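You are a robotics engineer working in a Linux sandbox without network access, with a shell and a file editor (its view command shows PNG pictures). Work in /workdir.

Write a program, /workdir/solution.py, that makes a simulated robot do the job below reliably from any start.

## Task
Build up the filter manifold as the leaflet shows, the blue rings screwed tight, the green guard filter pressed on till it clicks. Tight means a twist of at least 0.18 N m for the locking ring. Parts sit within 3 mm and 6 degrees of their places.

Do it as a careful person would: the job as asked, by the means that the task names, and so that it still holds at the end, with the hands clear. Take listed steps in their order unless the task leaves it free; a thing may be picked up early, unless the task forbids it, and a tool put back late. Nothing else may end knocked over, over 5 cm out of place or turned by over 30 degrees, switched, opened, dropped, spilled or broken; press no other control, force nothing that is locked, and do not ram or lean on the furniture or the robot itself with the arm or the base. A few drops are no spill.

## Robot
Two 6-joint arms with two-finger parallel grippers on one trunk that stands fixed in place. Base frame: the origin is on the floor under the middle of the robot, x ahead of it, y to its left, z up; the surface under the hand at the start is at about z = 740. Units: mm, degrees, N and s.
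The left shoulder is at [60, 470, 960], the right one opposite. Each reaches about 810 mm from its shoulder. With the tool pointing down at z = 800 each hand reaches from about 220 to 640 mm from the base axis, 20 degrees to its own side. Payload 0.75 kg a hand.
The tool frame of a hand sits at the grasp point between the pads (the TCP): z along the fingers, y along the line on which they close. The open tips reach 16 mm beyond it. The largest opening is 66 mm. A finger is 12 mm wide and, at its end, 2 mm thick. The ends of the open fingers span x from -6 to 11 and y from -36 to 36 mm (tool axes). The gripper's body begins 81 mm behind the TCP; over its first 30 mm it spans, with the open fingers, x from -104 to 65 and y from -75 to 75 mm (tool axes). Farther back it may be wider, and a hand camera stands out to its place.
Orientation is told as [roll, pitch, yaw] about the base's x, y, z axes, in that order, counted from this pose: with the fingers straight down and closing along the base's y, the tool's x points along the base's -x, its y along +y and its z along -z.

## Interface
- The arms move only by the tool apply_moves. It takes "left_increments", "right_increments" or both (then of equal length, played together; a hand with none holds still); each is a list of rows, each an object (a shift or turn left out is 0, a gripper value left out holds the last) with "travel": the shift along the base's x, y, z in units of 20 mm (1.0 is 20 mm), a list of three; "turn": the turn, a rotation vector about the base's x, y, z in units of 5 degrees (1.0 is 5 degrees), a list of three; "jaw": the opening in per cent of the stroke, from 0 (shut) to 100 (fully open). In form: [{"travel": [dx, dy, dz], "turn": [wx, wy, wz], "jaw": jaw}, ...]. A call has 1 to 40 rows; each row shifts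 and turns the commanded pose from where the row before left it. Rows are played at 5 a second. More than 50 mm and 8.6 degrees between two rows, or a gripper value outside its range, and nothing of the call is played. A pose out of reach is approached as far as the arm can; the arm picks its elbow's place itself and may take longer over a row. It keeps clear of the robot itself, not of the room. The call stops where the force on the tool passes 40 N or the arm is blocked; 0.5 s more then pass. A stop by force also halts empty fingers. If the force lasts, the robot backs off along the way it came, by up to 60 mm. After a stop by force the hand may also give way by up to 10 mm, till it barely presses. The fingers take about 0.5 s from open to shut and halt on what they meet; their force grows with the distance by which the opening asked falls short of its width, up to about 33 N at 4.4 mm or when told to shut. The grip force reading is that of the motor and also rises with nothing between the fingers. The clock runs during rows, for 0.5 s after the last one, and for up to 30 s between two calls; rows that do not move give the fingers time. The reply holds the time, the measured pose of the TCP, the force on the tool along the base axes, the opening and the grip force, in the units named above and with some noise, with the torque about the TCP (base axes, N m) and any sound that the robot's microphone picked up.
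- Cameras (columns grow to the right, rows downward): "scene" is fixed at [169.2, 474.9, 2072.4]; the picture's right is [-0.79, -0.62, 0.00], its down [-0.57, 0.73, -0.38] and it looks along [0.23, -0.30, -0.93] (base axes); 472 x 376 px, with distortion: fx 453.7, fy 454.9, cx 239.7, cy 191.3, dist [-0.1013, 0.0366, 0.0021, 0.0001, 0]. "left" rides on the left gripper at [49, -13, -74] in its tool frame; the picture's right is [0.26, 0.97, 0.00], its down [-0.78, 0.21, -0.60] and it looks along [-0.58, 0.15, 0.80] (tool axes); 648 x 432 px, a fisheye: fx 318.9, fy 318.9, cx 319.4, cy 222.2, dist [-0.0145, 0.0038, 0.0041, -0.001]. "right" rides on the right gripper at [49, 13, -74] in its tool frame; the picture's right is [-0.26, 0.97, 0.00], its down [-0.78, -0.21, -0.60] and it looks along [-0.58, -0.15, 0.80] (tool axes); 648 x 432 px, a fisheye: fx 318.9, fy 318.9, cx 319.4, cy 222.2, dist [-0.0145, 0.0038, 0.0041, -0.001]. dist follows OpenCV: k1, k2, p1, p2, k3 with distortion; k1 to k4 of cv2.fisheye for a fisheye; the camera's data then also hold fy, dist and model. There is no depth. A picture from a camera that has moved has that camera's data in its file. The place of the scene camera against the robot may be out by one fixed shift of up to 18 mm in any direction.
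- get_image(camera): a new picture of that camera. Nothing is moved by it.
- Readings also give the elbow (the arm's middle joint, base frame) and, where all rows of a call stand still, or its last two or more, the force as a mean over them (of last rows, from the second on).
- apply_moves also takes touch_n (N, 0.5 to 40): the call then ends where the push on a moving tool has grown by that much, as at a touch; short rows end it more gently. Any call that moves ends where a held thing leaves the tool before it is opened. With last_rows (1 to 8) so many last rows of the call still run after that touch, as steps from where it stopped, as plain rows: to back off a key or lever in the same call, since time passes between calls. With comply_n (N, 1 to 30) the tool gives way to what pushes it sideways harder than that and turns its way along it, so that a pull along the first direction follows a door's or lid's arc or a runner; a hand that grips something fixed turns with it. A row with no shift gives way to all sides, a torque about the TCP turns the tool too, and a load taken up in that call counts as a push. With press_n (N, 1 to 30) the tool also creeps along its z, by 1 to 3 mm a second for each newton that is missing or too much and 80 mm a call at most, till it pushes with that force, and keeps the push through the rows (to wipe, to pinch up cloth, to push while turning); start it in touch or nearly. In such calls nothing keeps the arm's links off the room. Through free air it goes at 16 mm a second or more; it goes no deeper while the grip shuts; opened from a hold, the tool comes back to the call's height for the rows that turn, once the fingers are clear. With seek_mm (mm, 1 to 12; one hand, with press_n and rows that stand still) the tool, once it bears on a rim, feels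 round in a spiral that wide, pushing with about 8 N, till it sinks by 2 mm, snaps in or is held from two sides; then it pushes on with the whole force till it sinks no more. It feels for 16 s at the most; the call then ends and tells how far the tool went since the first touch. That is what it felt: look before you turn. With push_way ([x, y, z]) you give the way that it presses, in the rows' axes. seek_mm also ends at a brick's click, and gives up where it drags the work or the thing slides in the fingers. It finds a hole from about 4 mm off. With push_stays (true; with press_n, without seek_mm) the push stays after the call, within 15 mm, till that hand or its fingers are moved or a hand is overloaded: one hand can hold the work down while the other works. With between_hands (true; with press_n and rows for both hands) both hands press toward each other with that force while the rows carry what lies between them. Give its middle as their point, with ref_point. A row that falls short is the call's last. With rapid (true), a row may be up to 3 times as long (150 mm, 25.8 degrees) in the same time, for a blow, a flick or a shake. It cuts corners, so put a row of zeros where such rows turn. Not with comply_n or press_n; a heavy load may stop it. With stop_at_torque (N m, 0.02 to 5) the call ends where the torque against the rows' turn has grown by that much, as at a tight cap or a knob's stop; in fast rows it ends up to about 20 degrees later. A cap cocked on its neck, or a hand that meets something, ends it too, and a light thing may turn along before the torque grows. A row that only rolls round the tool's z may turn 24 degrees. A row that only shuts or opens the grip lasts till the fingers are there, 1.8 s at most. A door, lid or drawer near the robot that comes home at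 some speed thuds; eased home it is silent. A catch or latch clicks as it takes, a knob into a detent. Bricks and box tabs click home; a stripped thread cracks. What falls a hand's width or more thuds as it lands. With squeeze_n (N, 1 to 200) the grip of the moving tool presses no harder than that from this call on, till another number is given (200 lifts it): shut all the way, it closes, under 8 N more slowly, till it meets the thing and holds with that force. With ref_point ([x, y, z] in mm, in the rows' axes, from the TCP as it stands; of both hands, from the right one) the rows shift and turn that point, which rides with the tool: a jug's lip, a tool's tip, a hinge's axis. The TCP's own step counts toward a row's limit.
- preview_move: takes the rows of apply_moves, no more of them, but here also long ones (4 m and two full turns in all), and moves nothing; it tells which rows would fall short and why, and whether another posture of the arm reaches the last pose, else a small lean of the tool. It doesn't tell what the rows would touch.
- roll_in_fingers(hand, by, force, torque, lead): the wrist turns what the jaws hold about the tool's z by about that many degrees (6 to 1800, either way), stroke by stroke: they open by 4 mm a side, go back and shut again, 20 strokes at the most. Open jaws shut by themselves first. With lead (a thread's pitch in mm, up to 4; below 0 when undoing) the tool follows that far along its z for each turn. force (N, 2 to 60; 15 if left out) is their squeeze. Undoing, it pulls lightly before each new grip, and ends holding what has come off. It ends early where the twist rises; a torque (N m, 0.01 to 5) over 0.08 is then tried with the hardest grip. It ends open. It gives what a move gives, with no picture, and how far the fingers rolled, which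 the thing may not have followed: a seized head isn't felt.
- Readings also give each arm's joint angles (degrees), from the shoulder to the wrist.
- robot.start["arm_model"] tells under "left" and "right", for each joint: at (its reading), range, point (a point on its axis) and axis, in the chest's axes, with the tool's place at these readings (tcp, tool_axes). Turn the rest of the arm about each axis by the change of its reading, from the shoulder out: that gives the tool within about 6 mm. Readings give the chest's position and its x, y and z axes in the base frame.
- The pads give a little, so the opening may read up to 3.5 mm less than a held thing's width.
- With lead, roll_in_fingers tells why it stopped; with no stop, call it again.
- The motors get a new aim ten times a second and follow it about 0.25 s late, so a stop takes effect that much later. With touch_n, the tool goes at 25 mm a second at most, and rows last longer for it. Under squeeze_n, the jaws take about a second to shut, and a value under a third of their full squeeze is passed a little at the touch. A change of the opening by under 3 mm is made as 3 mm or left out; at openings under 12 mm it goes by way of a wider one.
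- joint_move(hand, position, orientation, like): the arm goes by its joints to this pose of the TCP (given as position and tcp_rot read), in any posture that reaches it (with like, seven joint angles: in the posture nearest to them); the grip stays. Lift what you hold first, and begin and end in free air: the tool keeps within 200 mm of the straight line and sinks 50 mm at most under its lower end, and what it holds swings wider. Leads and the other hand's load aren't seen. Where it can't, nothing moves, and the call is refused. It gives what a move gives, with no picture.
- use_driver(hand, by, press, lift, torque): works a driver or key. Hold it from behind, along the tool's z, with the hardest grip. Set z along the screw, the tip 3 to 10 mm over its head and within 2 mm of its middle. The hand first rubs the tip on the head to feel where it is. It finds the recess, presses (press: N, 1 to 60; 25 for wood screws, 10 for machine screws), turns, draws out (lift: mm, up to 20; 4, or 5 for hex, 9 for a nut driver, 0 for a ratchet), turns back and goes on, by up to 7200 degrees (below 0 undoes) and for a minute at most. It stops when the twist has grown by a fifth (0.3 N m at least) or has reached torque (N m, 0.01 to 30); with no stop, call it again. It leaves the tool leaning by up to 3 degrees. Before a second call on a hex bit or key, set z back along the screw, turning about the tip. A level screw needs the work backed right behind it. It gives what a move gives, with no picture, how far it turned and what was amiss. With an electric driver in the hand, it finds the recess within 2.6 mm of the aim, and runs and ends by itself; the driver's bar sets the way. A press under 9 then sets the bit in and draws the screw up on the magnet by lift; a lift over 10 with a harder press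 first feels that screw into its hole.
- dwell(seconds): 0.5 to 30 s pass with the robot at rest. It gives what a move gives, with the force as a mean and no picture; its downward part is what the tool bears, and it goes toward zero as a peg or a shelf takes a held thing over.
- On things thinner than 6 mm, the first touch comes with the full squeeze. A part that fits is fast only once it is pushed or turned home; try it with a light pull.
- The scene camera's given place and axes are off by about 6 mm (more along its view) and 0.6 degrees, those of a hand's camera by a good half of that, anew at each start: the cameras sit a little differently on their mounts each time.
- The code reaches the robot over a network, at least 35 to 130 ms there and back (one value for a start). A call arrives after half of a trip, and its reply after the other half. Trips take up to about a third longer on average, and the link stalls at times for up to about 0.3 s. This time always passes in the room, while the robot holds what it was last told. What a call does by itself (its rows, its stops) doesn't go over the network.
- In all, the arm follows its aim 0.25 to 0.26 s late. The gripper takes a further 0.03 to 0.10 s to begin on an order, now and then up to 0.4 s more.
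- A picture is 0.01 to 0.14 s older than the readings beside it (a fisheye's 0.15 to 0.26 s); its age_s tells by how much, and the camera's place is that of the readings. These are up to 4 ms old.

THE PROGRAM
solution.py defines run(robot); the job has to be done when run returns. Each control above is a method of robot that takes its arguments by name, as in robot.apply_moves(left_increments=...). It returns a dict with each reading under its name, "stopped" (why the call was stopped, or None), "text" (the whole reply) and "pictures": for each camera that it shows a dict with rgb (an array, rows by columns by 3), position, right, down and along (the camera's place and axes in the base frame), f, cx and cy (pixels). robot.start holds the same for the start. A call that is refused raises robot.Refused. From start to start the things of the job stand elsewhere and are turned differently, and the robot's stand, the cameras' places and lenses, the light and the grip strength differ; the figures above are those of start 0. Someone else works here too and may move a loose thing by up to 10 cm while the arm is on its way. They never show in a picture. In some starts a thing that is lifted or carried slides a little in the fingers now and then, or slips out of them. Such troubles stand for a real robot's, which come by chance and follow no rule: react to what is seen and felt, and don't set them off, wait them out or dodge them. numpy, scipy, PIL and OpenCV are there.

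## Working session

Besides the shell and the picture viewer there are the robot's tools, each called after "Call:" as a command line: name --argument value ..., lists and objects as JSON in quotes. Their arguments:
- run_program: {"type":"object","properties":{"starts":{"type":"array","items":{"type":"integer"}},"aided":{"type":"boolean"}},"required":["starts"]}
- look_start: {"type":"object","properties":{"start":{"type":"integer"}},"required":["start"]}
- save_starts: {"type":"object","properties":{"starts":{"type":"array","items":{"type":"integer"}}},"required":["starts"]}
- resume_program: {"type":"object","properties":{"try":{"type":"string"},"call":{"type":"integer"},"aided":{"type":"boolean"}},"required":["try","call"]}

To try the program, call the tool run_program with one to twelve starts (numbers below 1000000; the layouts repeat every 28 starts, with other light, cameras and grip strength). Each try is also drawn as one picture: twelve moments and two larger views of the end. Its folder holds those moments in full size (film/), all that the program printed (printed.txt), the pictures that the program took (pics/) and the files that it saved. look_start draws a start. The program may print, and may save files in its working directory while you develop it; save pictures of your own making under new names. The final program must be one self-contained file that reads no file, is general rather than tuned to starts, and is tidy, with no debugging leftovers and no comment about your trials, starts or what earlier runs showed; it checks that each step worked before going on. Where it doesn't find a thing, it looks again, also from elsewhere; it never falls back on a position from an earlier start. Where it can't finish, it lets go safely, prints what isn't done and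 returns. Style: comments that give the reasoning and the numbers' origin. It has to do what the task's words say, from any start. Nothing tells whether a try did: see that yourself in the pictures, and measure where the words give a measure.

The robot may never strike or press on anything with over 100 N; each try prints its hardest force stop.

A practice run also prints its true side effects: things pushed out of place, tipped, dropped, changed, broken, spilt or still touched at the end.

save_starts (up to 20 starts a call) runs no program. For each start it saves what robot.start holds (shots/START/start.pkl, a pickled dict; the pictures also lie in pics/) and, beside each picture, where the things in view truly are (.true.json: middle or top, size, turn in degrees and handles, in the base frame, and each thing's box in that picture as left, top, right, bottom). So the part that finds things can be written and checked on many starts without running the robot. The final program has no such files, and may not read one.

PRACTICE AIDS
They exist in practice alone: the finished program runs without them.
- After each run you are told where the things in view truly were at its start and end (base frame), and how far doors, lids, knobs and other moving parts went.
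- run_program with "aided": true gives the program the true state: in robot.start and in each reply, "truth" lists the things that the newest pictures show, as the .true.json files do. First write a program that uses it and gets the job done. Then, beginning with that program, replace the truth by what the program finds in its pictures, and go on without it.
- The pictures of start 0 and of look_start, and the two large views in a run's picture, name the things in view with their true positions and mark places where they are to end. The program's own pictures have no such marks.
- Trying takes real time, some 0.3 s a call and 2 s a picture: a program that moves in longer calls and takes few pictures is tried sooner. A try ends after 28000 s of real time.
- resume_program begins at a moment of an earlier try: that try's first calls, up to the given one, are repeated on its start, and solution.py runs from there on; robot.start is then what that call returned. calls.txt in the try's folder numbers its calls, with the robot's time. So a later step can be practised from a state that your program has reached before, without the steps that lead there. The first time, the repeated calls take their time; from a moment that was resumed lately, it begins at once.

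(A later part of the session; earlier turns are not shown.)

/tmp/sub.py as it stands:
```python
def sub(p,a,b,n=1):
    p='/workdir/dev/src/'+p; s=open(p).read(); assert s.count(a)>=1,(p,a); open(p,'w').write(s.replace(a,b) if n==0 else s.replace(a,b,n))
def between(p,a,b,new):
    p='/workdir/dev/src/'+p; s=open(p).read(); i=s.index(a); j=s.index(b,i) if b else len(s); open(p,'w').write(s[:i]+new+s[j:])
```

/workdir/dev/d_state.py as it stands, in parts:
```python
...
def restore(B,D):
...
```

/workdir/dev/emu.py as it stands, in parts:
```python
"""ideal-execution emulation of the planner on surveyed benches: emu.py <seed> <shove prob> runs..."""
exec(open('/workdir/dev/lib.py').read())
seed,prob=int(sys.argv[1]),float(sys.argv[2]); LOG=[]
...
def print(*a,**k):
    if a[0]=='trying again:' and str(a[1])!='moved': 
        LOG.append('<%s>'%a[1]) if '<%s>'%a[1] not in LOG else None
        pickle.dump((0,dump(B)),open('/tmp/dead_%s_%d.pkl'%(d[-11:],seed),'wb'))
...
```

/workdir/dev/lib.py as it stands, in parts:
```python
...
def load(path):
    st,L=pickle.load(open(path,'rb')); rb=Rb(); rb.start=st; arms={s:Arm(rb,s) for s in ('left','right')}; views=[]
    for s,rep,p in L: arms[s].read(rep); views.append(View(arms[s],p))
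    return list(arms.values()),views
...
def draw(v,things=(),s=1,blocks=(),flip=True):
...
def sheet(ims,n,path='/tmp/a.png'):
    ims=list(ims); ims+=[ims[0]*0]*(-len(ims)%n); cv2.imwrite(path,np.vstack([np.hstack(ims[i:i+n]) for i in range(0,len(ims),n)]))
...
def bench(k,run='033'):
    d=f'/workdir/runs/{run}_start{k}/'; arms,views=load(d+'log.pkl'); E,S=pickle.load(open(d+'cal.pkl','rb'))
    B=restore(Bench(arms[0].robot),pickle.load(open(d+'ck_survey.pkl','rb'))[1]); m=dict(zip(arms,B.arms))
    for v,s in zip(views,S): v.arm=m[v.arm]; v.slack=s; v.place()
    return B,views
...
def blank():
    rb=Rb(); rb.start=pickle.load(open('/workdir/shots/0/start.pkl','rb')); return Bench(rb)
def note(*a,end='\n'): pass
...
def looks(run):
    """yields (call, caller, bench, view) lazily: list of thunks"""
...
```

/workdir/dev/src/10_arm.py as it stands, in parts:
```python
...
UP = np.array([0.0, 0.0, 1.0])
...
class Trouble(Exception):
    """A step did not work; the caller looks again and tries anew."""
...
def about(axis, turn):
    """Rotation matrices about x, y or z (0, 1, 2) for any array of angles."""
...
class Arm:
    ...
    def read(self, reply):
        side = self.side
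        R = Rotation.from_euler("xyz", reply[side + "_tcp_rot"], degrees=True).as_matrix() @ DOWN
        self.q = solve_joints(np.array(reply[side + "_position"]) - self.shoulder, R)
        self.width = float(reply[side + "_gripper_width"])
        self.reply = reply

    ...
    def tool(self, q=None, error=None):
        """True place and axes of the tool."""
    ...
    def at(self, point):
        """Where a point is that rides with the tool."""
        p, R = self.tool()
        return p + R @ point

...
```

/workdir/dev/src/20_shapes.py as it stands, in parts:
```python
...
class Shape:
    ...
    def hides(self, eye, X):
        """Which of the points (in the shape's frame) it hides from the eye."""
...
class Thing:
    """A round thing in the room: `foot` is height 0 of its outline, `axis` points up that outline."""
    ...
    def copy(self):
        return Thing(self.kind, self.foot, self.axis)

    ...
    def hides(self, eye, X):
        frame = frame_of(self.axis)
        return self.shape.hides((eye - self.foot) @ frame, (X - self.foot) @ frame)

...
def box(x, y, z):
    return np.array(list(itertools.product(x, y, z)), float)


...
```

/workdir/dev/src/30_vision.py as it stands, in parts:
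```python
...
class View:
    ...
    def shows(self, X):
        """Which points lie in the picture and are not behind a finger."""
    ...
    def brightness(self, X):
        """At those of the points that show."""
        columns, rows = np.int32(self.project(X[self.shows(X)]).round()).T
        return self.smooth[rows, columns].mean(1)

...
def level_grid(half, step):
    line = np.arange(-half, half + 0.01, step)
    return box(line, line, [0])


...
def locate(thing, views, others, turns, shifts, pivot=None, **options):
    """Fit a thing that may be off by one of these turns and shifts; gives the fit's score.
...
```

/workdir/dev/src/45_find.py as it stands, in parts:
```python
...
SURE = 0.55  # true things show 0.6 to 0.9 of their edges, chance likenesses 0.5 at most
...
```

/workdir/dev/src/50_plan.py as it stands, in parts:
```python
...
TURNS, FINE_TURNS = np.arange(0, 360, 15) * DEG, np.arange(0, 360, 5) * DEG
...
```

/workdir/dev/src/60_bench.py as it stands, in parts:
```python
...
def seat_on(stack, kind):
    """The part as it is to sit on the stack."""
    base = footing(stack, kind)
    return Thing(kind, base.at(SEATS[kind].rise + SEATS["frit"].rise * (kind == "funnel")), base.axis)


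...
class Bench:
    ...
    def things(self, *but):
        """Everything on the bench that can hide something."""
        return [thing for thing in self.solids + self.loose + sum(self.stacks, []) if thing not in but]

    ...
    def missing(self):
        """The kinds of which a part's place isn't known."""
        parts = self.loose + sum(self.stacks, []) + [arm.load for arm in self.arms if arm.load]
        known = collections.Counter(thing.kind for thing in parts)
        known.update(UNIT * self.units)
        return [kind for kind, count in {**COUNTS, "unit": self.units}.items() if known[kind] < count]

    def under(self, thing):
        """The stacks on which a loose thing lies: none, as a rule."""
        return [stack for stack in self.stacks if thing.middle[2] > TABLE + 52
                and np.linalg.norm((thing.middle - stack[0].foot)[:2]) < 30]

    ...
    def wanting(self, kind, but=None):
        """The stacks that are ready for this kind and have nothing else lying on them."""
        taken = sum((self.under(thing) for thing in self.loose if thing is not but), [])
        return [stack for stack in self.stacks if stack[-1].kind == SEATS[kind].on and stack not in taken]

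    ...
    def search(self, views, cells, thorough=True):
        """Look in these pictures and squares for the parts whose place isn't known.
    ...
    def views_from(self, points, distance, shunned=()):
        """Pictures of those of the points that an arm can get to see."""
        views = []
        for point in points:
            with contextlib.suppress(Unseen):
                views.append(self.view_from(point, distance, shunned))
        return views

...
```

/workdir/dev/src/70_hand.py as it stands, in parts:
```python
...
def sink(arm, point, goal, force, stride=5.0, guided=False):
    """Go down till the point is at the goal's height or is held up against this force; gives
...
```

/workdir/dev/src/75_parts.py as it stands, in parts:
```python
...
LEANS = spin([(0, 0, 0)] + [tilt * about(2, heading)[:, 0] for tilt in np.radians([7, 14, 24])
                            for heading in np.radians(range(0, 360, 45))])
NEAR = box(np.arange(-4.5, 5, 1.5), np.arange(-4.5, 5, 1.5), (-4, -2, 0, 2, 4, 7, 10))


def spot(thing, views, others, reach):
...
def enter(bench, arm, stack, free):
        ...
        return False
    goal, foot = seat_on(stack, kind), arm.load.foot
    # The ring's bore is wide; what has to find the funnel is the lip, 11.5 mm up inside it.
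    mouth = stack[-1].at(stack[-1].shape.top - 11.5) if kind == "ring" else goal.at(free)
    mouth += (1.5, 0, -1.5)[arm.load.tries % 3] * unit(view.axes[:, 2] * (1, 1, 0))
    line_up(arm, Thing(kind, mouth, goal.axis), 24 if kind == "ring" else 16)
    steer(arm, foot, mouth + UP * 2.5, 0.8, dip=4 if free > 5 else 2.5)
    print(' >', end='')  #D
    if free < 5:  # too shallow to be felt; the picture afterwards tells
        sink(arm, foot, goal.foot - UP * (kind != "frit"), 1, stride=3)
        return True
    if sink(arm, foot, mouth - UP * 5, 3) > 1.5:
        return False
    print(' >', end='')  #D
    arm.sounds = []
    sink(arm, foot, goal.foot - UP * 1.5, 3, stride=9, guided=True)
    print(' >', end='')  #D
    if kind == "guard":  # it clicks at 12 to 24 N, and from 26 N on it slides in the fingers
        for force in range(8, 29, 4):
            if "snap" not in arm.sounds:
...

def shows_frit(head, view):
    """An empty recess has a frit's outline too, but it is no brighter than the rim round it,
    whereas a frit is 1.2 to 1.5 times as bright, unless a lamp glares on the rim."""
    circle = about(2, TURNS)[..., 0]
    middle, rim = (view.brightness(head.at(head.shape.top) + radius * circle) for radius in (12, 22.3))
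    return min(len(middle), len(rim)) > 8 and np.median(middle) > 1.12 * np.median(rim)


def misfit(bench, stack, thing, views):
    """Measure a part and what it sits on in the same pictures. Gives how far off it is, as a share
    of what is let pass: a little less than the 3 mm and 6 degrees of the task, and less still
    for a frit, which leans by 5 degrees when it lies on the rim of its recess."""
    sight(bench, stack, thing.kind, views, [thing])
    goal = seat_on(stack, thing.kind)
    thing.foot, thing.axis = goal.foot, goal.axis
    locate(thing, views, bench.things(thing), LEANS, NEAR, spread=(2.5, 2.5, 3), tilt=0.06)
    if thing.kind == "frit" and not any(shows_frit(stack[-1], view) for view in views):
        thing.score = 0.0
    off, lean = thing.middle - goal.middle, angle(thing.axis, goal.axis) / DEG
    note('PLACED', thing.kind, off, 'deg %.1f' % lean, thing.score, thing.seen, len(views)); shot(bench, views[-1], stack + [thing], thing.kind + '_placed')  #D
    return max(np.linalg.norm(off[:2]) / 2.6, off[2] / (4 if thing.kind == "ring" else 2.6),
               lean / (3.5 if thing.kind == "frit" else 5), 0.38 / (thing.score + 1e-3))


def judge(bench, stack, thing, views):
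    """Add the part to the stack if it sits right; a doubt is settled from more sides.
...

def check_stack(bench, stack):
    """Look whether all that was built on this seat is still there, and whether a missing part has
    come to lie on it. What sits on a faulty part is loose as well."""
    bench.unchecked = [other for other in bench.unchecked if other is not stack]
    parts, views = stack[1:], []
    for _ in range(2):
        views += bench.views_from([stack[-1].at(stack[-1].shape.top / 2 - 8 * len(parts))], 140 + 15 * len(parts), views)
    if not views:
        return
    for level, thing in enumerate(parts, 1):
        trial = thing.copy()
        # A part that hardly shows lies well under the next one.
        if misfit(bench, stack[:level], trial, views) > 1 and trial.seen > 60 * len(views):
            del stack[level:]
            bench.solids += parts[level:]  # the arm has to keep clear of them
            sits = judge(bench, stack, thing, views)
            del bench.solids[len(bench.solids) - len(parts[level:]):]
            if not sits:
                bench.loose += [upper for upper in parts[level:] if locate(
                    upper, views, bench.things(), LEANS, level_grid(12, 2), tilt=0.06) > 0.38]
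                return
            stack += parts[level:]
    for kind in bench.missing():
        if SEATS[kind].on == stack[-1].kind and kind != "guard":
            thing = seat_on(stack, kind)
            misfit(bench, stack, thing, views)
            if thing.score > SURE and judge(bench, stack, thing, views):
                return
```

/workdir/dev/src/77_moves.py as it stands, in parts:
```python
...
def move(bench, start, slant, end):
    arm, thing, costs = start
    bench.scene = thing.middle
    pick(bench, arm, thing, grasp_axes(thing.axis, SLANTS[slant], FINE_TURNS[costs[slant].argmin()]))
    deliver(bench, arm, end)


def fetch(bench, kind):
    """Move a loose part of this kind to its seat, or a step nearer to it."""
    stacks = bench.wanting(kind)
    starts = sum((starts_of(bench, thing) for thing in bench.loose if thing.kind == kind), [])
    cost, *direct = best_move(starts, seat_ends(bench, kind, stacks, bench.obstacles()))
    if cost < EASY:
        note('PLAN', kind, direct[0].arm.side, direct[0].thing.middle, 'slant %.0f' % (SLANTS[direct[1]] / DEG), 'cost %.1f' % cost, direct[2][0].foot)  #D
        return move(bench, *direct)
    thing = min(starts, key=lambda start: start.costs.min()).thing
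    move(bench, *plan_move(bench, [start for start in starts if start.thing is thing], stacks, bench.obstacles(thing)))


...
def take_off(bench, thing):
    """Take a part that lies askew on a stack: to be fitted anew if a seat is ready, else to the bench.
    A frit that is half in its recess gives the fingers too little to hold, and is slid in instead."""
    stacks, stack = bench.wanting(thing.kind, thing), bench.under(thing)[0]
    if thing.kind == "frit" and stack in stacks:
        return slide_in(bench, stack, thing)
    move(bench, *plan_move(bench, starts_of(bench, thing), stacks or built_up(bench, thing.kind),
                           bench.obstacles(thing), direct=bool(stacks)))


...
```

View /tmp/a.png

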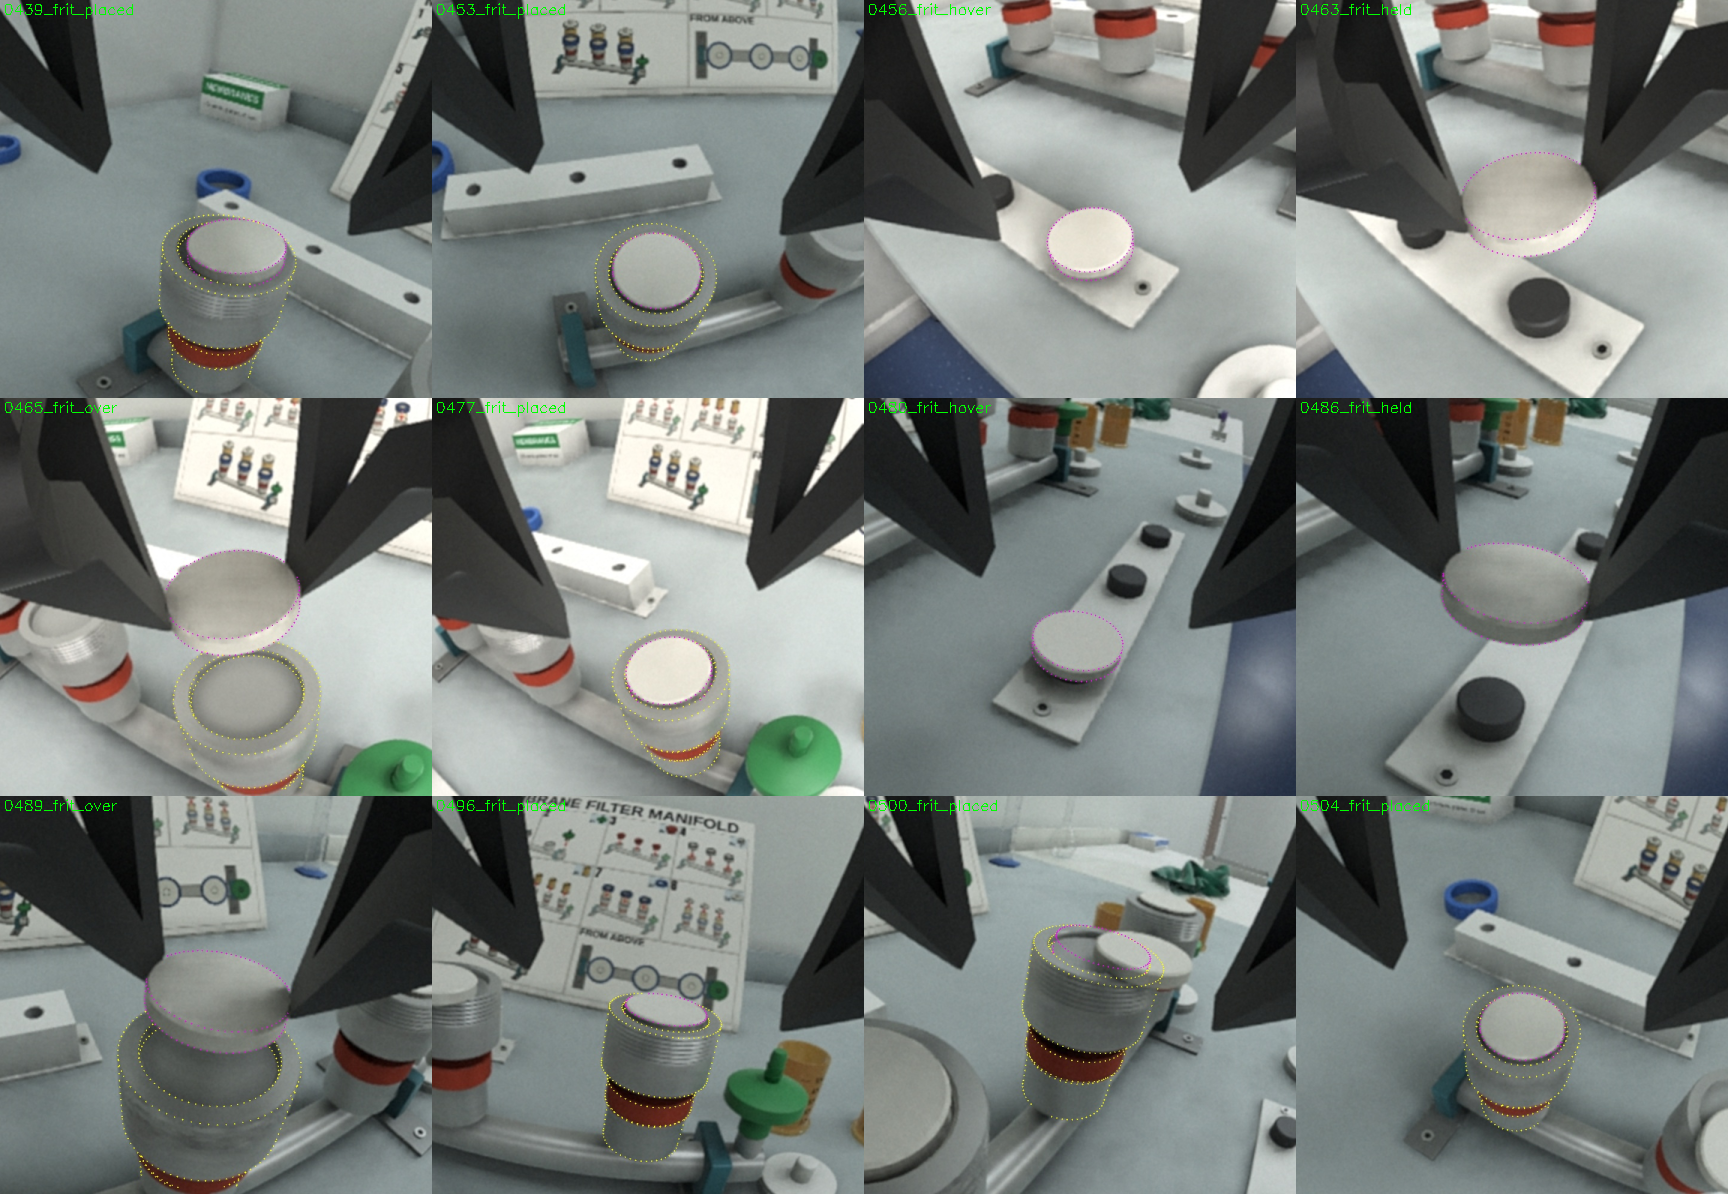

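```bash
cd /workdir/dev; cat > /tmp/t.py <<'E'
exec(open('/workdir/dev/lib.py').read())
B=restore(blank(),pickle.load(open('/workdir/runs/048_start83/ck_510.pkl','rb'))[1])
for t in B.loose:
    if t.kind=='frit': print(t.middle,t.axis,t.score,B.under(t))
print(B.origin,[s[0].foot for s in B.stacks],[s[-1].middle for s in B.stacks])
L=looks('048_start83')
ims=[]
for n,c,D,g in L:
    if n>=493:
        b,arm,v=g(); f=[t for t in B.loose if t.kind=='frit']
        im=draw(v,f); cv2.putText(im,str(n),(3,14),0,.5,(0,255,0),1); ims.append(cv2.resize(im,None,fx=.8,fy=.8))
sheet(ims,3)
E
python3 /tmp/t.py; cat src/45_find.py
```

```text
[546.47 -58.47 748.87] [-0.51  0.   -0.86] 0.6941989693596606 []
[541.75  42.76 740.  ] [array([539.96, -56.24, 740.97]), array([541.01,  43.54, 739.99]), array([542.02, 143.38, 739.13]), array([ 541.53, -117.23,  740.43])] [array([541.21, -57.09, 850.09]), array([541.16,  42.45, 817.02]), array([541.34, 143.33, 847.86]), array([ 541.53, -117.23,  811.33])]
# ----------------------------------------------------------------------------- finding things

CELL, BLUR = 45.0, 1.3  # the search goes by squares of so many mm, at first on edges blurred by so many px
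SURE = 0.55  # true things show 0.6 to 0.9 of their edges, chance likenesses 0.5 at most

# The work place as measured in pictures, in mm from the bench under the middle cup: x runs
# away from the robot, y along the manifold away from the nipple.
CUPS, NIPPLE = (-100, 0, 100), -160
BENCH_X, BENCH_Y = (-190, 500), (-600, 600)
FRIT_STAND, POST, RACK_FLOOR = -125, 14.0, 5.7
LEAFLET = 422.0, 307.0


def fixtures(origin, frame):
    """The manifold's body, frit stand and rack, which are screwed down as one set, and the walls."""
    solids = [[(13 * np.cos(a), y, 28 + 13 * np.sin(a)) for a in (np.arange(8) + 0.5) * 45 * DEG
               for y in (-170, 150)],
              box((FRIT_STAND - 18, FRIT_STAND + 18), (-104, 104), (0, 4)),
              box((112, 148), (15, 225), (0, 36)), box((107, 153), (1, 239), (0, RACK_FLOOR))]
    for y in (-140, 140):
        solids += [box((-50, 50), (y - 12, y + 12), (0, 5)), box((-20, 20), (y - 5, y + 5), (0, 48))]
    for y in (-70, 0, 70):
        solids += [box((FRIT_STAND - 6, FRIT_STAND + 6), (y - 6, y + 6), (0, POST - 0.5))]
    walls = [box((-900, 600), (BENCH_Y[1], 700), (0, 900)), box((380, 600), (-900, 700), (0, 90)),
             box((BENCH_X[1], 600), (-900, 700), (0, 900))]  # the low one stands for the stores there
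    return [[Block(origin + np.array(corners) @ frame.T) for corners in part] for part in (solids, walls)]


def best_of(found, keep):
    """The (score, thing) pairs that score highest, leaving out near copies."""
    best = []
    for score, thing in sorted(found, key=lambda entry: -entry[0]):
        if len(best) < keep and not any(np.linalg.norm(thing.middle - other.middle) < 9
                                        and thing.axis @ other.axis > 0.9 for _, other in best):
            best.append((score, thing))
    return best


def candidates(kind, poses, places, views, keep, known=()):
    """The best matches of the kind in these poses (axis, height) round the places.

    Blurred edges forgive the coarse steps of the first pass; the second one is sharp."""
    grid, rough, sharp = level_grid(CELL / 2 - 2.5, 5), [], []
    models = [Thing.around(kind, UP * (TABLE + height), axis) for axis, height in poses]
    probes = np.array([bulk[np.arange(10) * len(bulk) // 10] for bulk in (model.bulk for model in models)])
    for place, seen_by in zip(places, views_of(places, views, 4)):
        if seen_by:
            things = [Thing(kind, model.foot + place * (1, 1, 0), model.axis) for model in models]
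            scores = slide(things, seen_by, grid, BLUR, 32)
            for other in known:
                if other.gap(things[0].middle) < things[0].size + CELL / 2:
                    scores *= other.gap(probes[:, None] + grid[:, None] + place * (1, 1, 0)).min(-1) > -5
            for i in np.argsort(-scores.max(1))[:4]:
                things[i].move(grid[scores[i].argmax()])
                rough.append((scores[i].max(), things[i]))
    rough, grid = [thing for _, thing in best_of(rough, 12 * keep)], level_grid(4.5, 1.5)
    for thing, seen_by in zip(rough, views_of([thing.middle for thing in rough], views, 4)):
        turns = np.radians([-10, -5, 0, 5, 10] if abs(thing.axis[2]) < 0.99 else [0])
        things = [Thing.around(kind, thing.middle, axis) for axis in about(2, turns) @ thing.axis]
        if seen_by:
            scores = slide(things, seen_by, grid)
            i, j = np.unravel_index(scores.argmax(), scores.shape)
            things[i].move(grid[j])
            if not any(clash(things[i], other, 6) for other in known):
                sharp.append((scores[i, j], things[i]))
    return [thing for _, thing in best_of(sharp, keep)]


def busy_cells(cells, views):
    """Those squares of the bench that show edges which no known thing accounts for."""
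    grid = level_grid(CELL / 2 + 10, 3)

    def share(view, cell):
        grain = cv2.remap(view.grain(BLUR), view.project(cell + grid)[None], None, cv2.INTER_NEAREST,
                          borderValue=(100, 100, 100))[0] / 100 - 1
        return (np.hypot(grain[:, 0], grain[:, 1]) > 0.6).sum() / (grain[:, 2].sum() + 50)

    return [cell for cell, seen_by in zip(cells, views_of(cells, views, 4))
            if seen_by and np.median([share(view, cell) for view in seen_by]) > 0.02]


def blob_places(kind, views):
    places = [place for view in views for _, place, size, _ in view.blobs(kind) if 0.4 < size < 2.0]
    return [np.mean(members, 0) for members in group(places, places, 18)]


def clash(a, b, depth=3.5):
    """Whether two things would take up the same room, by more than this many mm."""
    if b.gap(a.middle) > a.size:
        return False
    if isinstance(b, Thing) and (b.gap(a.middle) < 0 or a.gap(b.bulk).min() < -depth):
        return True
    return b.gap(np.vstack([a.bulk, a.middle])).min() < -depth


def refit(thing, views, others, **options):
    return fit(thing, views_of([thing.middle], views, 6)[0], others, **options)


def find_manifold(views, cells):
    """The cups and the nipple, from any two cups that stand the right way apart."""
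    cups = [cup for cup in candidates("cup", [(UP, SHAPES["cup"].middle)], cells, views, 6)
            if refit(cup, views, (), spread=(10, 10, 2), tilt=0.001) > 0.45]
    best, found = 1.0, None
    for (a, b), (ya, yb) in itertools.product(itertools.permutations(cups, 2),
                                              itertools.combinations(CUPS, 2)):
        way = (b.foot - a.foot) * (1, 1, 0) / (yb - ya)
        if abs(np.linalg.norm(way) - 1) < 0.04:
            origin = np.r_[a.foot[:2], TABLE] - way * ya
            seats = [Thing("cup", origin + way * y) for y in CUPS] + [Thing("nipple", origin + way * NIPPLE)]
            score = sum(slide([seat], views_of([seat.middle], views, 6)[0], level_grid(2, 1)).max()
                        for seat in seats)
            if score > best:
                best, found = score, seats
    return found


def find_leaflet(views, pairs):
    """The leaning card behind the work: the plane of its print, then its edges, then its prop."""
    spots = np.vstack([X[np.abs(offset) < 1] for _, _, X, _, offset, _ in crossings(pairs)])
    spots = spots[(spots[:, 2] > TABLE + 15) & (spots[:, 2] < TABLE + 300) & (np.abs(spots[:, 1]) < 550)]
    normals = np.array([about(2, yaw) @ about(1, -tilt) @ UP for yaw in np.arange(-40, 41, 2) * DEG
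                        for tilt in np.arange(50, 81, 2) * DEG])
    counts = np.array([np.bincount(np.clip(-(spots @ normal) / 6 + 200, 0, 500).astype(int), minlength=501)
                       for normal in normals])
    best, layer = np.unravel_index(counts.argmax(), counts.shape)
    normal, depth = normals[best], (199.5 - layer) * 6
    for _ in range(3):
        on = spots[np.abs(spots @ normal - depth) < 4]
        fitted = np.linalg.svd(on - on.mean(0), full_matrices=False)[2][2]
        normal = fitted * np.sign(fitted @ normal)
        depth = on.mean(0) @ normal
    down, along, _ = frame_of(normal).T
    foot = on.mean(0) + down * (TABLE - on[:, 2].mean()) / down[2]
    face = foot + box((-LEAFLET[1], 0), (-LEAFLET[0] / 2, LEAFLET[0] / 2), (-2, 0)) @ frame_of(normal).T
    cards = [Block(face + shift * along) for shift in range(-120, 121, 16)]
    shifts = np.arange(-8, 8, 2.0)[:, None] * along
    best, shift = divmod(slide(cards, views, shifts, count=60).argmax(), len(shifts))
    face = cards[best].corners + shifts[shift]
    return Block(np.vstack([face, face * (1, 1, 0) + UP * TABLE]))
```

View /tmp/a.png

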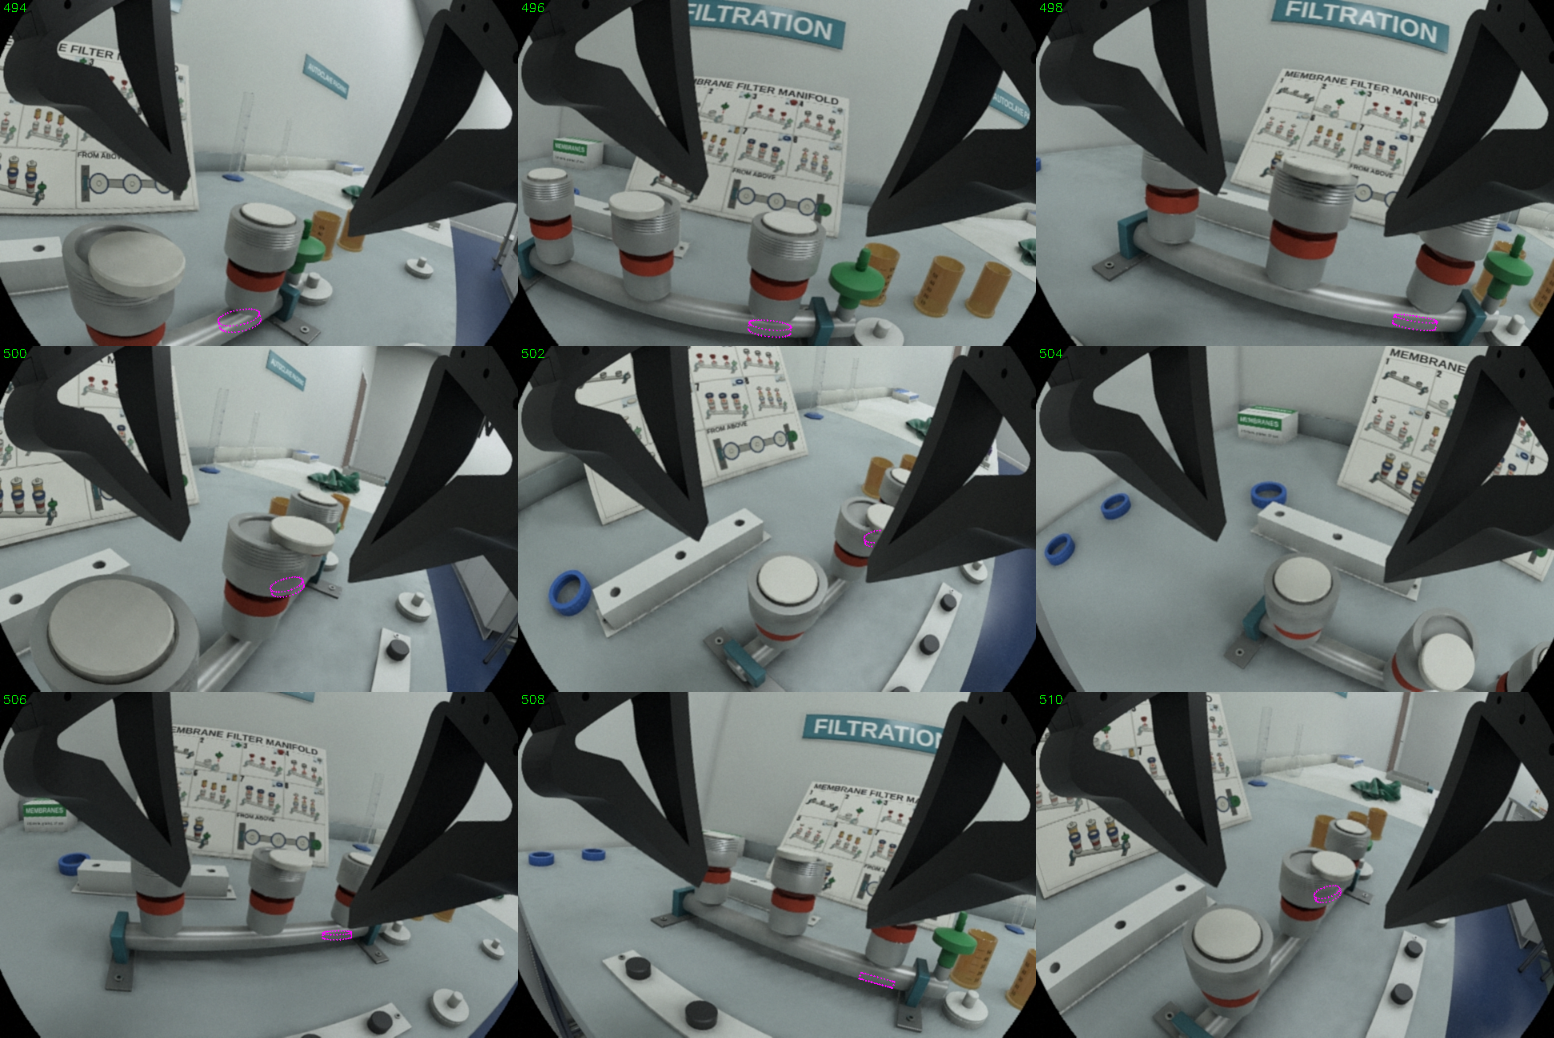

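```bash
cd /workdir/dev; cat > /tmp/t.py <<'E'
import glob,re,numpy as np
np.set_printoptions(precision=1,suppress=True,linewidth=200)
runs=sorted(d for d in glob.glob('/workdir/runs/04[3-8]_start*'))
F=[]
for d in runs:
    L=open(d+'/printed.txt').read().split('\n'); kind=None; prev=None; out=[]
    for i,l in enumerate(L):
        m=re.search(r'PLAN (\w+) \w+ .*slant (-?\d+)',l)
        if m: kind=m[1]; slant=m[2]; prev=None
        if 'STROKES' in l: kind='unit'; prev=None
        m=re.search(r'inspect \[(.*?)\] deg ([\d.]+) ([\d.]+)',l)
        if m:
            v=np.array(m[1].split(),float)
            if prev is not None and np.linalg.norm(v-prev)>2.5: out.append(f'{kind} {v-prev} {m[2]}')
            prev=v
        m=re.search(r'the (\w+) slipped',l)
        if m: out.append('OUT '+m[1])
        if kind=='frit' and ' >' in l and l.count('>')==1 and 'PLACED frit' in L[i+1]:
            a,b=l.split(' >'); f=lambda s:np.array(re.findall(r'\((\S+) (\S+) (\S+)\|(\S+?)\)',s),float)
            a,b=f(a),f(b); p=re.search(r'\[(.*?)\] deg ([\d.]+)',L[i+1])
            F.append((d[-11:],slant,prev,b[0],b[-1],np.array(p[1].split(),float),float(p[2])))
    print(d[-11:],'; '.join(out))
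for f in F:
    if f[6]>3.5 or np.linalg.norm(f[5][:2])>2.2: print('MISS',*f)
A=np.array([np.r_[f[3],f[4]] for f in F]); print(len(F),'steer end rms',np.sqrt((A[:,:2]**2).mean(0)),'z',np.percentile(A[:,2],[5,50,95]),'sink end mean',A[:,4:6].mean(0),'rms',np.sqrt((A[:,4:6]**2).mean(0)),np.percentile(A[:,6],[5,50,95]))
print(np.sort(np.linalg.norm(A[:,4:6],axis=1))[::-1][:40])
E
python3 /tmp/t.py
```

```text
043_start57 
043_start59 
043_start62 frit [ 0.1 -0.4 -3.3] 5.2
043_start69 bung [ 0.9 -0.3  2.5] 0.3; unit [ 3.  -0.2 -3.6] 0.9
043_start72 unit [ 2.7 -0.1 -0.9] 1.2; lid [4.3 0.7 1. ] 17.5
043_start78 frit [-0.2  0.7 -3. ] 14.3
044_start56 
044_start60 head [0.2 0.  3.2] 1.2
044_start63 
044_start65 
044_start66 OUT head
044_start70 frit [-0.5 -0.2  3. ] 1.3Traceback (most recent call last):
  File "/tmp/t.py", line 21, in <module>
    F.append((d[-11:],slant,prev,b[0],b[-1],np.array(p[1].split(),float),float(p[2])))
                                 ~^^^
IndexError: index 0 is out of bounds for axis 0 with size 0
```

```bash
cd /workdir/dev; sed -i "s/            F.append((d/            len(b) and F.append((d/" /tmp/t.py; python3 /tmp/t.py | tail -n +13
```

```text
045_start63 
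046_start63 
047_start71 bung [0.6 0.3 3. ] 2.3
047_start73 
047_start74 frit [ 0.2  0.6 -3.6] 7.1
047_start76 
047_start77 OUT head; lid [0.3 0.3 2.6] 2.9
047_start79 OUT head; head [-1.4  0.7  3.7] 3.5; funnel [ 3.6  0.  -4.3] 0.5; ring [-0.2 -0.2  3.7] 2.6
48_start101 
048_start80 
048_start81 
048_start82 frit [ 0.3  0.  -2.9] 7.9
048_start83 frit [ 2.  -0.4  2. ] 2.1; OUT frit
048_start91 funnel [ 6.8  0.6 10.7] 0.8
MISS 043_start59 0 [-0.2  0.1  1.2] [ 0.  -0.1  7.3 -5. ] [0.2 0.4 2.  1. ] [-0.3  0.3  0.1] 4.4
MISS 043_start59 7 [0.7 0.3 3. ] [-0.7 -0.1  6.1 -8. ] [-0.2  0.2  0.3 -3. ] [ 0.1 -0.4  0.2] 3.7
MISS 044_start60 0 [-0.1 -0.1  2.1] [-0.4 -0.4  5.8 -0. ] [ 0.4 -0.4  1.3  1. ] [-0.6 -0.6  0.1] 3.6
MISS 044_start66 15 [-0.3  0.4 -0.8] [-0.  -0.1  6.8 -4. ] [ 1.3 -1.6  5.1  2. ] [-0.9 -1.7  2.2] 6.2
MISS 047_start71 0 [-0.8  0.7  0.6] [ 0.  -0.1  7.6 -5. ] [ 1.2 -0.2  2.7  1. ] [-0.1 -0.3 -0.2] 4.2
MISS 047_start73 0 [ 0.1  0.8 -1.2] [-0.3 -0.   6.  -0. ] [3.3 1.2 4.3 6. ] [ 2.4 -1.5  2.4] 8.6
MISS 047_start73 0 [ 0.2  1.  -0. ] [ 0.6 -0.2  7.4 -6. ] [ 0.7 -0.6  5.7  3. ] [ 0.9 -2.3  6.3] 3.2
MISS 047_start73 0 [ 0.8  1.1 -0.9] [ 1.3 -0.2 12.3 -0. ] [ 1.7 -0.2 12.3  3. ] [ 2.7 -1.  11.7] 3.7
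MISS 047_start76 7 [-0.5  0.4  1.9] [-0.2 -0.1  7.2 -1. ] [1.  0.5 1.2 3. ] [-0.4 -0.7  0.1] 3.8
MISS 047_start77 7 [ 0.2  0.  -2.5] [0.2 0.1 7.3 0. ] [1.  0.9 6.  5. ] [ 1.1 -1.9  1.7] 9.7
MISS 048_start82 15 [-0.4  0.3 -0.6] [-0.4 -0.5  6.1 -3. ] [ 1.  -1.6  5.4  1. ] [3.2 0.5 1.9] 8.7
MISS 048_start83 15 [ 0.9  0.2 -0.3] [ 0.1 -0.4  6.2 -2. ] [ 1.1 -1.5  5.3  2. ] [ 0.5 -2.7  2.1] 8.0
68 steer end rms [0.4 0.3] z [5.8 7.  8.6] sink end mean [ 1.  -0.2] rms [1.2 0.9] [0.8 4.2 7.8]
[3.5 2.7 2.6 2.5 2.4 2.4 2.3 2.3 2.2 2.1 2.1 2.1 2.  1.9 1.9 1.9 1.8 1.8 1.8 1.7 1.7 1.6 1.6 1.6 1.6 1.5 1.5 1.5 1.4 1.3 1.3 1.3 1.3 1.3 1.3 1.2 1.2 1.2 1.1 1.1]
```

```bash
cd /workdir/dev; cat > /tmp/x.py <<'E'
exec(open('/tmp/sub.py').read())
between('75_parts.py','def shows_frit(head, view):','def misfit(','''def shows_frit(frit, head, view):
    """An empty recess has a frit's outline too, but it is no brighter than the rim round it,
    whereas a frit is 1.2 to 1.5 times as bright, unless a lamp glares on the rim."""
    circle = about(2, TURNS)[..., 0]
    rim = head.at(head.shape.top) + 22.3 * circle
    face, rim = view.brightness(frit.at(frit.shape.top) + 10 * circle), view.brightness(rim[~frit.hides(view.eye, rim)])
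    return min(len(face), len(rim)) > 6 and np.median(face) > 1.12 * np.median(rim)


def find_on(bench, stack, thing, views, shifts):
    """Fit a part that may lie on the stack, off by one of these shifts; gives the fit's score."""
    locate(thing, views, bench.things(thing), LEANS, shifts, spread=(2.5, 2.5, 3), tilt=0.06)
    if thing.kind == "frit" and not any(shows_frit(thing, stack[-1], view) for view in views):
        thing.score = 0.0
    return thing.score


''')
between('75_parts.py','    locate(thing, views, bench.things(thing), LEANS, NEAR, spread=(2.5, 2.5, 3), tilt=0.06)\n    if thing.kind == "frit" and not any(shows_frit(stack[-1]','    off, lean = thing.middle','    find_on(bench, stack, thing, views, NEAR)\n')
sub('75_parts.py','''(-4, -2, 0, 2, 4, 7, 10))
''','''(-4, -2, 0, 2, 4, 7, 10))
ON_RIM = box(np.arange(-24, 25, 3), np.arange(-24, 25, 3), np.arange(-12, 4, 3))
''')
sub('75_parts.py','''            if thing.score > SURE and judge(bench, stack, thing, views):
                return
''','''            if thing.score > SURE:
                judge(bench, stack, thing, views)
                return
            thing = Thing(kind, stack[-1].at(stack[-1].shape.top))
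            if find_on(bench, stack, thing, views, ON_RIM) > SURE:
                bench.loose.append(thing)
                return
''')
sub('75_parts.py','''    if free < 5:  # too shallow to be felt; the picture afterwards tells
        sink(arm, foot, goal.foot - UP * (kind != "frit"), 1, stride=3)
        return True
''','''    if kind == "frit":  # the fingertips would meet the rim first and glance off by more than its 1.5 mm of play
        return True
    if free < 5:  # too shallow to be felt; the picture afterwards tells
        sink(arm, foot, goal.foot - UP, 1, stride=3)
        return True
''')
sub('77_moves.py','''    A frit that is half in its recess gives the fingers too little to hold, and is slid in instead."""''','''    A frit less than 8 mm off dips into its recess; that leaves too little to hold, so it is slid in."""''')
sub('77_moves.py','''    if thing.kind == "frit" and stack in stacks:''','''    if thing.kind == "frit" and stack in stacks and np.linalg.norm((thing.middle - stack[-1].middle)[:2]) < 8:''')
E
python3 /tmp/x.py; cat > /tmp/t.py <<'E'
exec(open('/workdir/dev/lib.py').read())
# top search: true case and false alarms on bare stacks
L=looks('048_start83'); D={n:g for n,c,_,g in L}
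B,arm,v1=D[498](); B,arm,v2=D[500](); v1.arm=B.arms[v1.arm.side=='right']
st=B.stacks[1]; t=Thing('frit',st[-1].at(66)); t0=time.time(); print(find_on(B,st,t,[v1,v2],ON_RIM),t.middle,t.axis,time.time()-t0)
nxt={'cup':'bung','bung':'head','head':'frit','frit':'funnel','funnel':'ring','unit':'lid'}
import collections
S=collections.defaultdict(list)
for run in ['048_start80','048_start81','048_start82','048_start83','048_start91','048_start101','047_start74','047_start77']:
    L=looks(run); 
    for i,(n,c,_,g) in enumerate(L):
        if c in('reach_for','view_from','run_down','put_down','mount') :
            B,arm,v=g()
            for st in B.stacks[:3]:
                top=st[-1].at(st[-1].shape.top)
                if st[-1].kind in nxt and np.linalg.norm(top-v.eye)<230 and v.shows(top+22*about(2,TURNS)[...,0]).all() and np.linalg.norm((arm.tool()[0]-top)[:2])>60 and len(S[st[-1].kind])<25:
                    t=Thing(nxt[st[-1].kind],top); s=find_on(B,st,t,[v],ON_RIM); S[st[-1].kind].append(round(s,2))
                    if s>.5: print(run,n,c,t.kind,s,t.seen,t.foot-top,t.axis)
for k in S: print(k,sorted(S[k])[::-1])
E
python3 /tmp/t.py
```

```text
0.5698368277759202 [524.32  39.91 852.65] [-0.01  0.02  1.  ] 0.2443239688873291
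048_start82 720 run_down ring 0.762625895596375 150 [ 15.66 -14.54  -0.76] [ 0.   -0.36  0.93]
048_start83 256 put_down head 0.6215947050525878 235 [  5.41  23.6  -12.01] [ 0.14 -0.01  0.99]
048_start83 259 reach_for bung 0.5721583421498 53 [-14.41   2.85   3.13] [ 0.22 -0.14  0.97]
048_start83 496 view_from frit 0.7076838900929184 76 [-13.69  -0.11  -0.51] [-0.02 -0.02  1.  ]
048_start83 498 view_from frit 0.6263871391253442 15 [23.89  6.07 -8.53] [ 0.1  -0.02  0.99]
048_start83 504 view_from frit 0.6564010895430793 68 [-15.7   -1.87  -1.  ] [-0.01 -0.02  1.  ]
048_start83 510 view_from frit 0.5836185169724449 50 [-13.57 -12.9   -7.01] [-0.02  0.07  1.  ]
047_start74 550 run_down ring 0.5974436127317125 143 [ 23.95 -16.92   1.61] [ 0.01 -0.31  0.95]
cup [np.float64(0.57), np.float64(0.44), np.float64(0.42), np.float64(0.42), np.float64(0.42), np.float64(0.41), np.float64(0.37), np.float64(0.36), np.float64(0.36), np.float64(0.35), np.float64(0.34), np.float64(0.34), np.float64(0.33), np.float64(0.32), np.float64(0.32), np.float64(0.32), np.float64(0.31), np.float64(0.31), np.float64(0.3), np.float64(0.25), np.float64(0.25), np.float64(0.24), np.float64(0.23), np.float64(0.21), np.float64(0.19)]
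bung [np.float64(0.62), np.float64(0.44), np.float64(0.39), np.float64(0.37), np.float64(0.36), np.float64(0.33), np.float64(0.33), np.float64(0.32), np.float64(0.24), np.float64(0.2), np.float64(0.09)]
head [np.float64(0.71), np.float64(0.66), np.float64(0.63), np.float64(0.58), np.float64(0.43), 0.0, 0.0, 0.0, 0.0, 0.0, 0.0, 0.0, 0.0, 0.0, 0.0, 0.0, 0.0, 0.0, 0.0, 0.0, 0.0, 0.0, 0.0, 0.0, 0.0]
funnel [np.float64(0.76), np.float64(0.6), np.float64(0.45), np.float64(0.38), np.float64(0.35), np.float64(0.35), np.float64(0.33), np.float64(0.32), np.float64(0.3), np.float64(0.27), np.float64(0.26), np.float64(0.23), np.float64(0.22), np.float64(0.21), np.float64(0.18)]
unit [np.float64(0.45), np.float64(0.44), np.float64(0.39), np.float64(0.37), np.float64(0.36), np.float64(0.35), np.float64(0.35), np.float64(0.34), np.float64(0.33), np.float64(0.33), np.float64(0.33), np.float64(0.3), np.float64(0.29), np.float64(0.28), np.float64(0.27), np.float64(0.27), np.float64(0.26), np.float64(0.25), np.float64(0.25), np.float64(0.24), np.float64(0.22)]
frit [np.float64(0.43), np.float64(0.37), np.float64(0.24)]
```

```bash
cd /workdir/dev; cat > /tmp/x.py <<'E'
exec(open('/tmp/sub.py').read())
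between('75_parts.py','def check_stack(bench, stack):',None,'''def look_on_top(bench, stack, kind, views):
    """Look whether a missing part has fallen onto its seat, or onto the rim above that."""
    thing = seat_on(stack, kind)
    misfit(bench, stack, thing, views)
    if thing.score > SURE:
        judge(bench, stack, thing, views)
        return
    thing = Thing(kind, stack[-1].at(stack[-1].shape.top))
    if find_on(bench, stack, thing, views, ON_RIM) > 0.42:
        bench.loose.append(thing)
        # So wide a search also turns up likenesses, so a new picture has to bear it out.
        views = bench.views_from([thing.middle], 150, views)
        if not views or find_on(bench, stack, thing, views, NEAR - UP * 3) < SURE:
            bench.loose.remove(thing)
    note('TOP', kind, thing.middle, thing.score, thing in bench.loose)  #D


def check_stack(bench, stack):
    """Look whether all that was built on this seat is still there, and whether a missing part has
    come to lie on it. What sits on a faulty part is loose as well."""
    bench.unchecked = [other for other in bench.unchecked if other is not stack]
    parts, views = stack[1:], []
    for _ in range(2):
        views += bench.views_from([stack[-1].at(stack[-1].shape.top / 2 - 8 * len(parts))], 140 + 15 * len(parts), views)
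    if not views:
        return
    for level, thing in enumerate(parts, 1):
        trial = thing.copy()
        # A part that hardly shows lies well under the next one.
        if misfit(bench, stack[:level], trial, views) > 1 and trial.seen > 60 * len(views):
            del stack[level:]
            bench.solids += parts[level:]  # the arm has to keep clear of them
            sits = judge(bench, stack, thing, views)
            del bench.solids[len(bench.solids) - len(parts[level:]):]
            if not sits:
                bench.loose += [upper for upper in parts[level:] if locate(
                    upper, views, bench.things(), LEANS, level_grid(12, 2), tilt=0.06) > 0.38]
                return
            stack += parts[level:]
    for kind in bench.missing():
        if kind != "guard" and stack in bench.wanting(kind):
            look_on_top(bench, stack, kind, views)
''')
sub('77_moves.py','''    thing = min(starts, key=lambda start: start.costs.min()).thing
    move(''','''    _, thing, costs = min(starts, key=lambda start: start.costs.min())
    if not np.isfinite(costs.min()):  # it may be a mere likeness, so the search is to go on elsewhere
        bench.loose.remove(thing)
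        bench.solids.append(thing)
        raise Trouble("no hand can get at a %s" % kind)
    move(''')
E
python3 /tmp/x.py; cat > /tmp/t.py <<'E'
exec(open('/workdir/dev/lib.py').read())
# evidence of accepted things in surveys / hunts
import collections
S=collections.defaultdict(list)
for d in sorted(glob.glob('/workdir/runs/04[78]_start*')):
    for f in sorted(glob.glob(d+'/ck_*.pkl'),key=lambda f:int(f.split('_')[-1][:-4]))[:1]:
        B=restore(blank(),pickle.load(open(f,'rb'))[1])
        for t in B.loose: S[t.kind].append((round((t.score-.3)*t.seen),t.seen))
for k in S: print(k,sorted(S[k])[:8])
B=restore(blank(),pickle.load(open('/workdir/runs/048_start83/ck_510.pkl','rb'))[1])
print([(t.score,t.seen) for t in B.loose if t.kind=='frit'])
E
python3 /tmp/t.py; cat d_state.py t_some.py
```

```text
bung [(54, 175), (94, 198), (98, 207), (99, 204), (105, 214), (115, 231), (118, 229), (121, 261)]
ring [(129, 271), (143, 286), (149, 294), (157, 311), (161, 339), (165, 311), (175, 352), (181, 396)]
funnel [(137, 454), (155, 397), (174, 534), (186, 476), (186, 494), (186, 612), (190, 446), (191, 415)]
guard [(106, 259), (112, 221), (123, 285), (129, 281), (133, 276), (159, 343), (178, 383), (189, 355)]
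frit [(20, 109), (29, 134), (36, 78), (36, 178), (42, 126), (43, 107), (44, 139), (49, 124)]
lid [(88, 187), (93, 301), (99, 193), (99, 237), (103, 329), (104, 241), (107, 219), (111, 218)]
head [(76, 738), (82, 622), (98, 377), (129, 328), (130, 538), (138, 511), (156, 570), (177, 415)]
[(np.float64(0.6941989693596606), 51)]
import pickle,time,base64,zlib
def dump(B):
    T=lambda t:(t.kind,t.foot,t.axis,{k:v for k,v in t.__dict__.items() if k not in('shape',)})
    return dict(arms=[{k:(T(v) if isinstance(v,Thing) else v) for k,v in a.__dict__.items() if k not in('robot','reply','other','sounds')} for a in B.arms],solids=[b.corners for b in B.solids],walls=[b.corners for b in B.walls],
        stacks=[[T(t) for t in s] for s in B.stacks],loose=[T(t) for t in B.loose],units=B.units,unchecked=[B.stacks.index(s) for s in B.unchecked],lost=B.lost,scene=B.scene,origin=B.origin,frame=B.frame,working=None if B.working is None else B.arms.index(B.working))
def restore(B,D):
    def T(e):
        t=Thing(*e[:3]); t.__dict__.update(e[3]); return t
    for a,d in zip(B.arms,D['arms']):
        a.__dict__.update(d)
        if a.load is not None: a.load=T(a.load)
    B.solids=[Block(c) for c in D['solids']]; B.walls=[Block(c) for c in D['walls']]; B.stacks=[[T(t) for t in s] for s in D['stacks']]; B.loose=[T(t) for t in D['loose']]
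    B.unchecked=[B.stacks[i] for i in D.get('unchecked',[])]; B.lost=D.get('lost',[]); B.scene=D.get('scene')
    B.units=D.get('units',0); B.origin,B.frame=D['origin'],D['frame']; B.working=None if D['working'] is None else B.arms[D['working']]
    return B
class Enough(Exception): pass
def run(robot):
    global progress
    B=begin(robot); B.robot.B=B; old=progress; count=[0]
    def progress(B,step):
        old(B,step); count[0]+=1
        if count[0]>=NSTEPS: raise Enough
    try: work(B)
    except Enough: pass
    finally: pickle.dump(B.robot.log,open('calls.pkl','wb'))
NSTEPS=2
```

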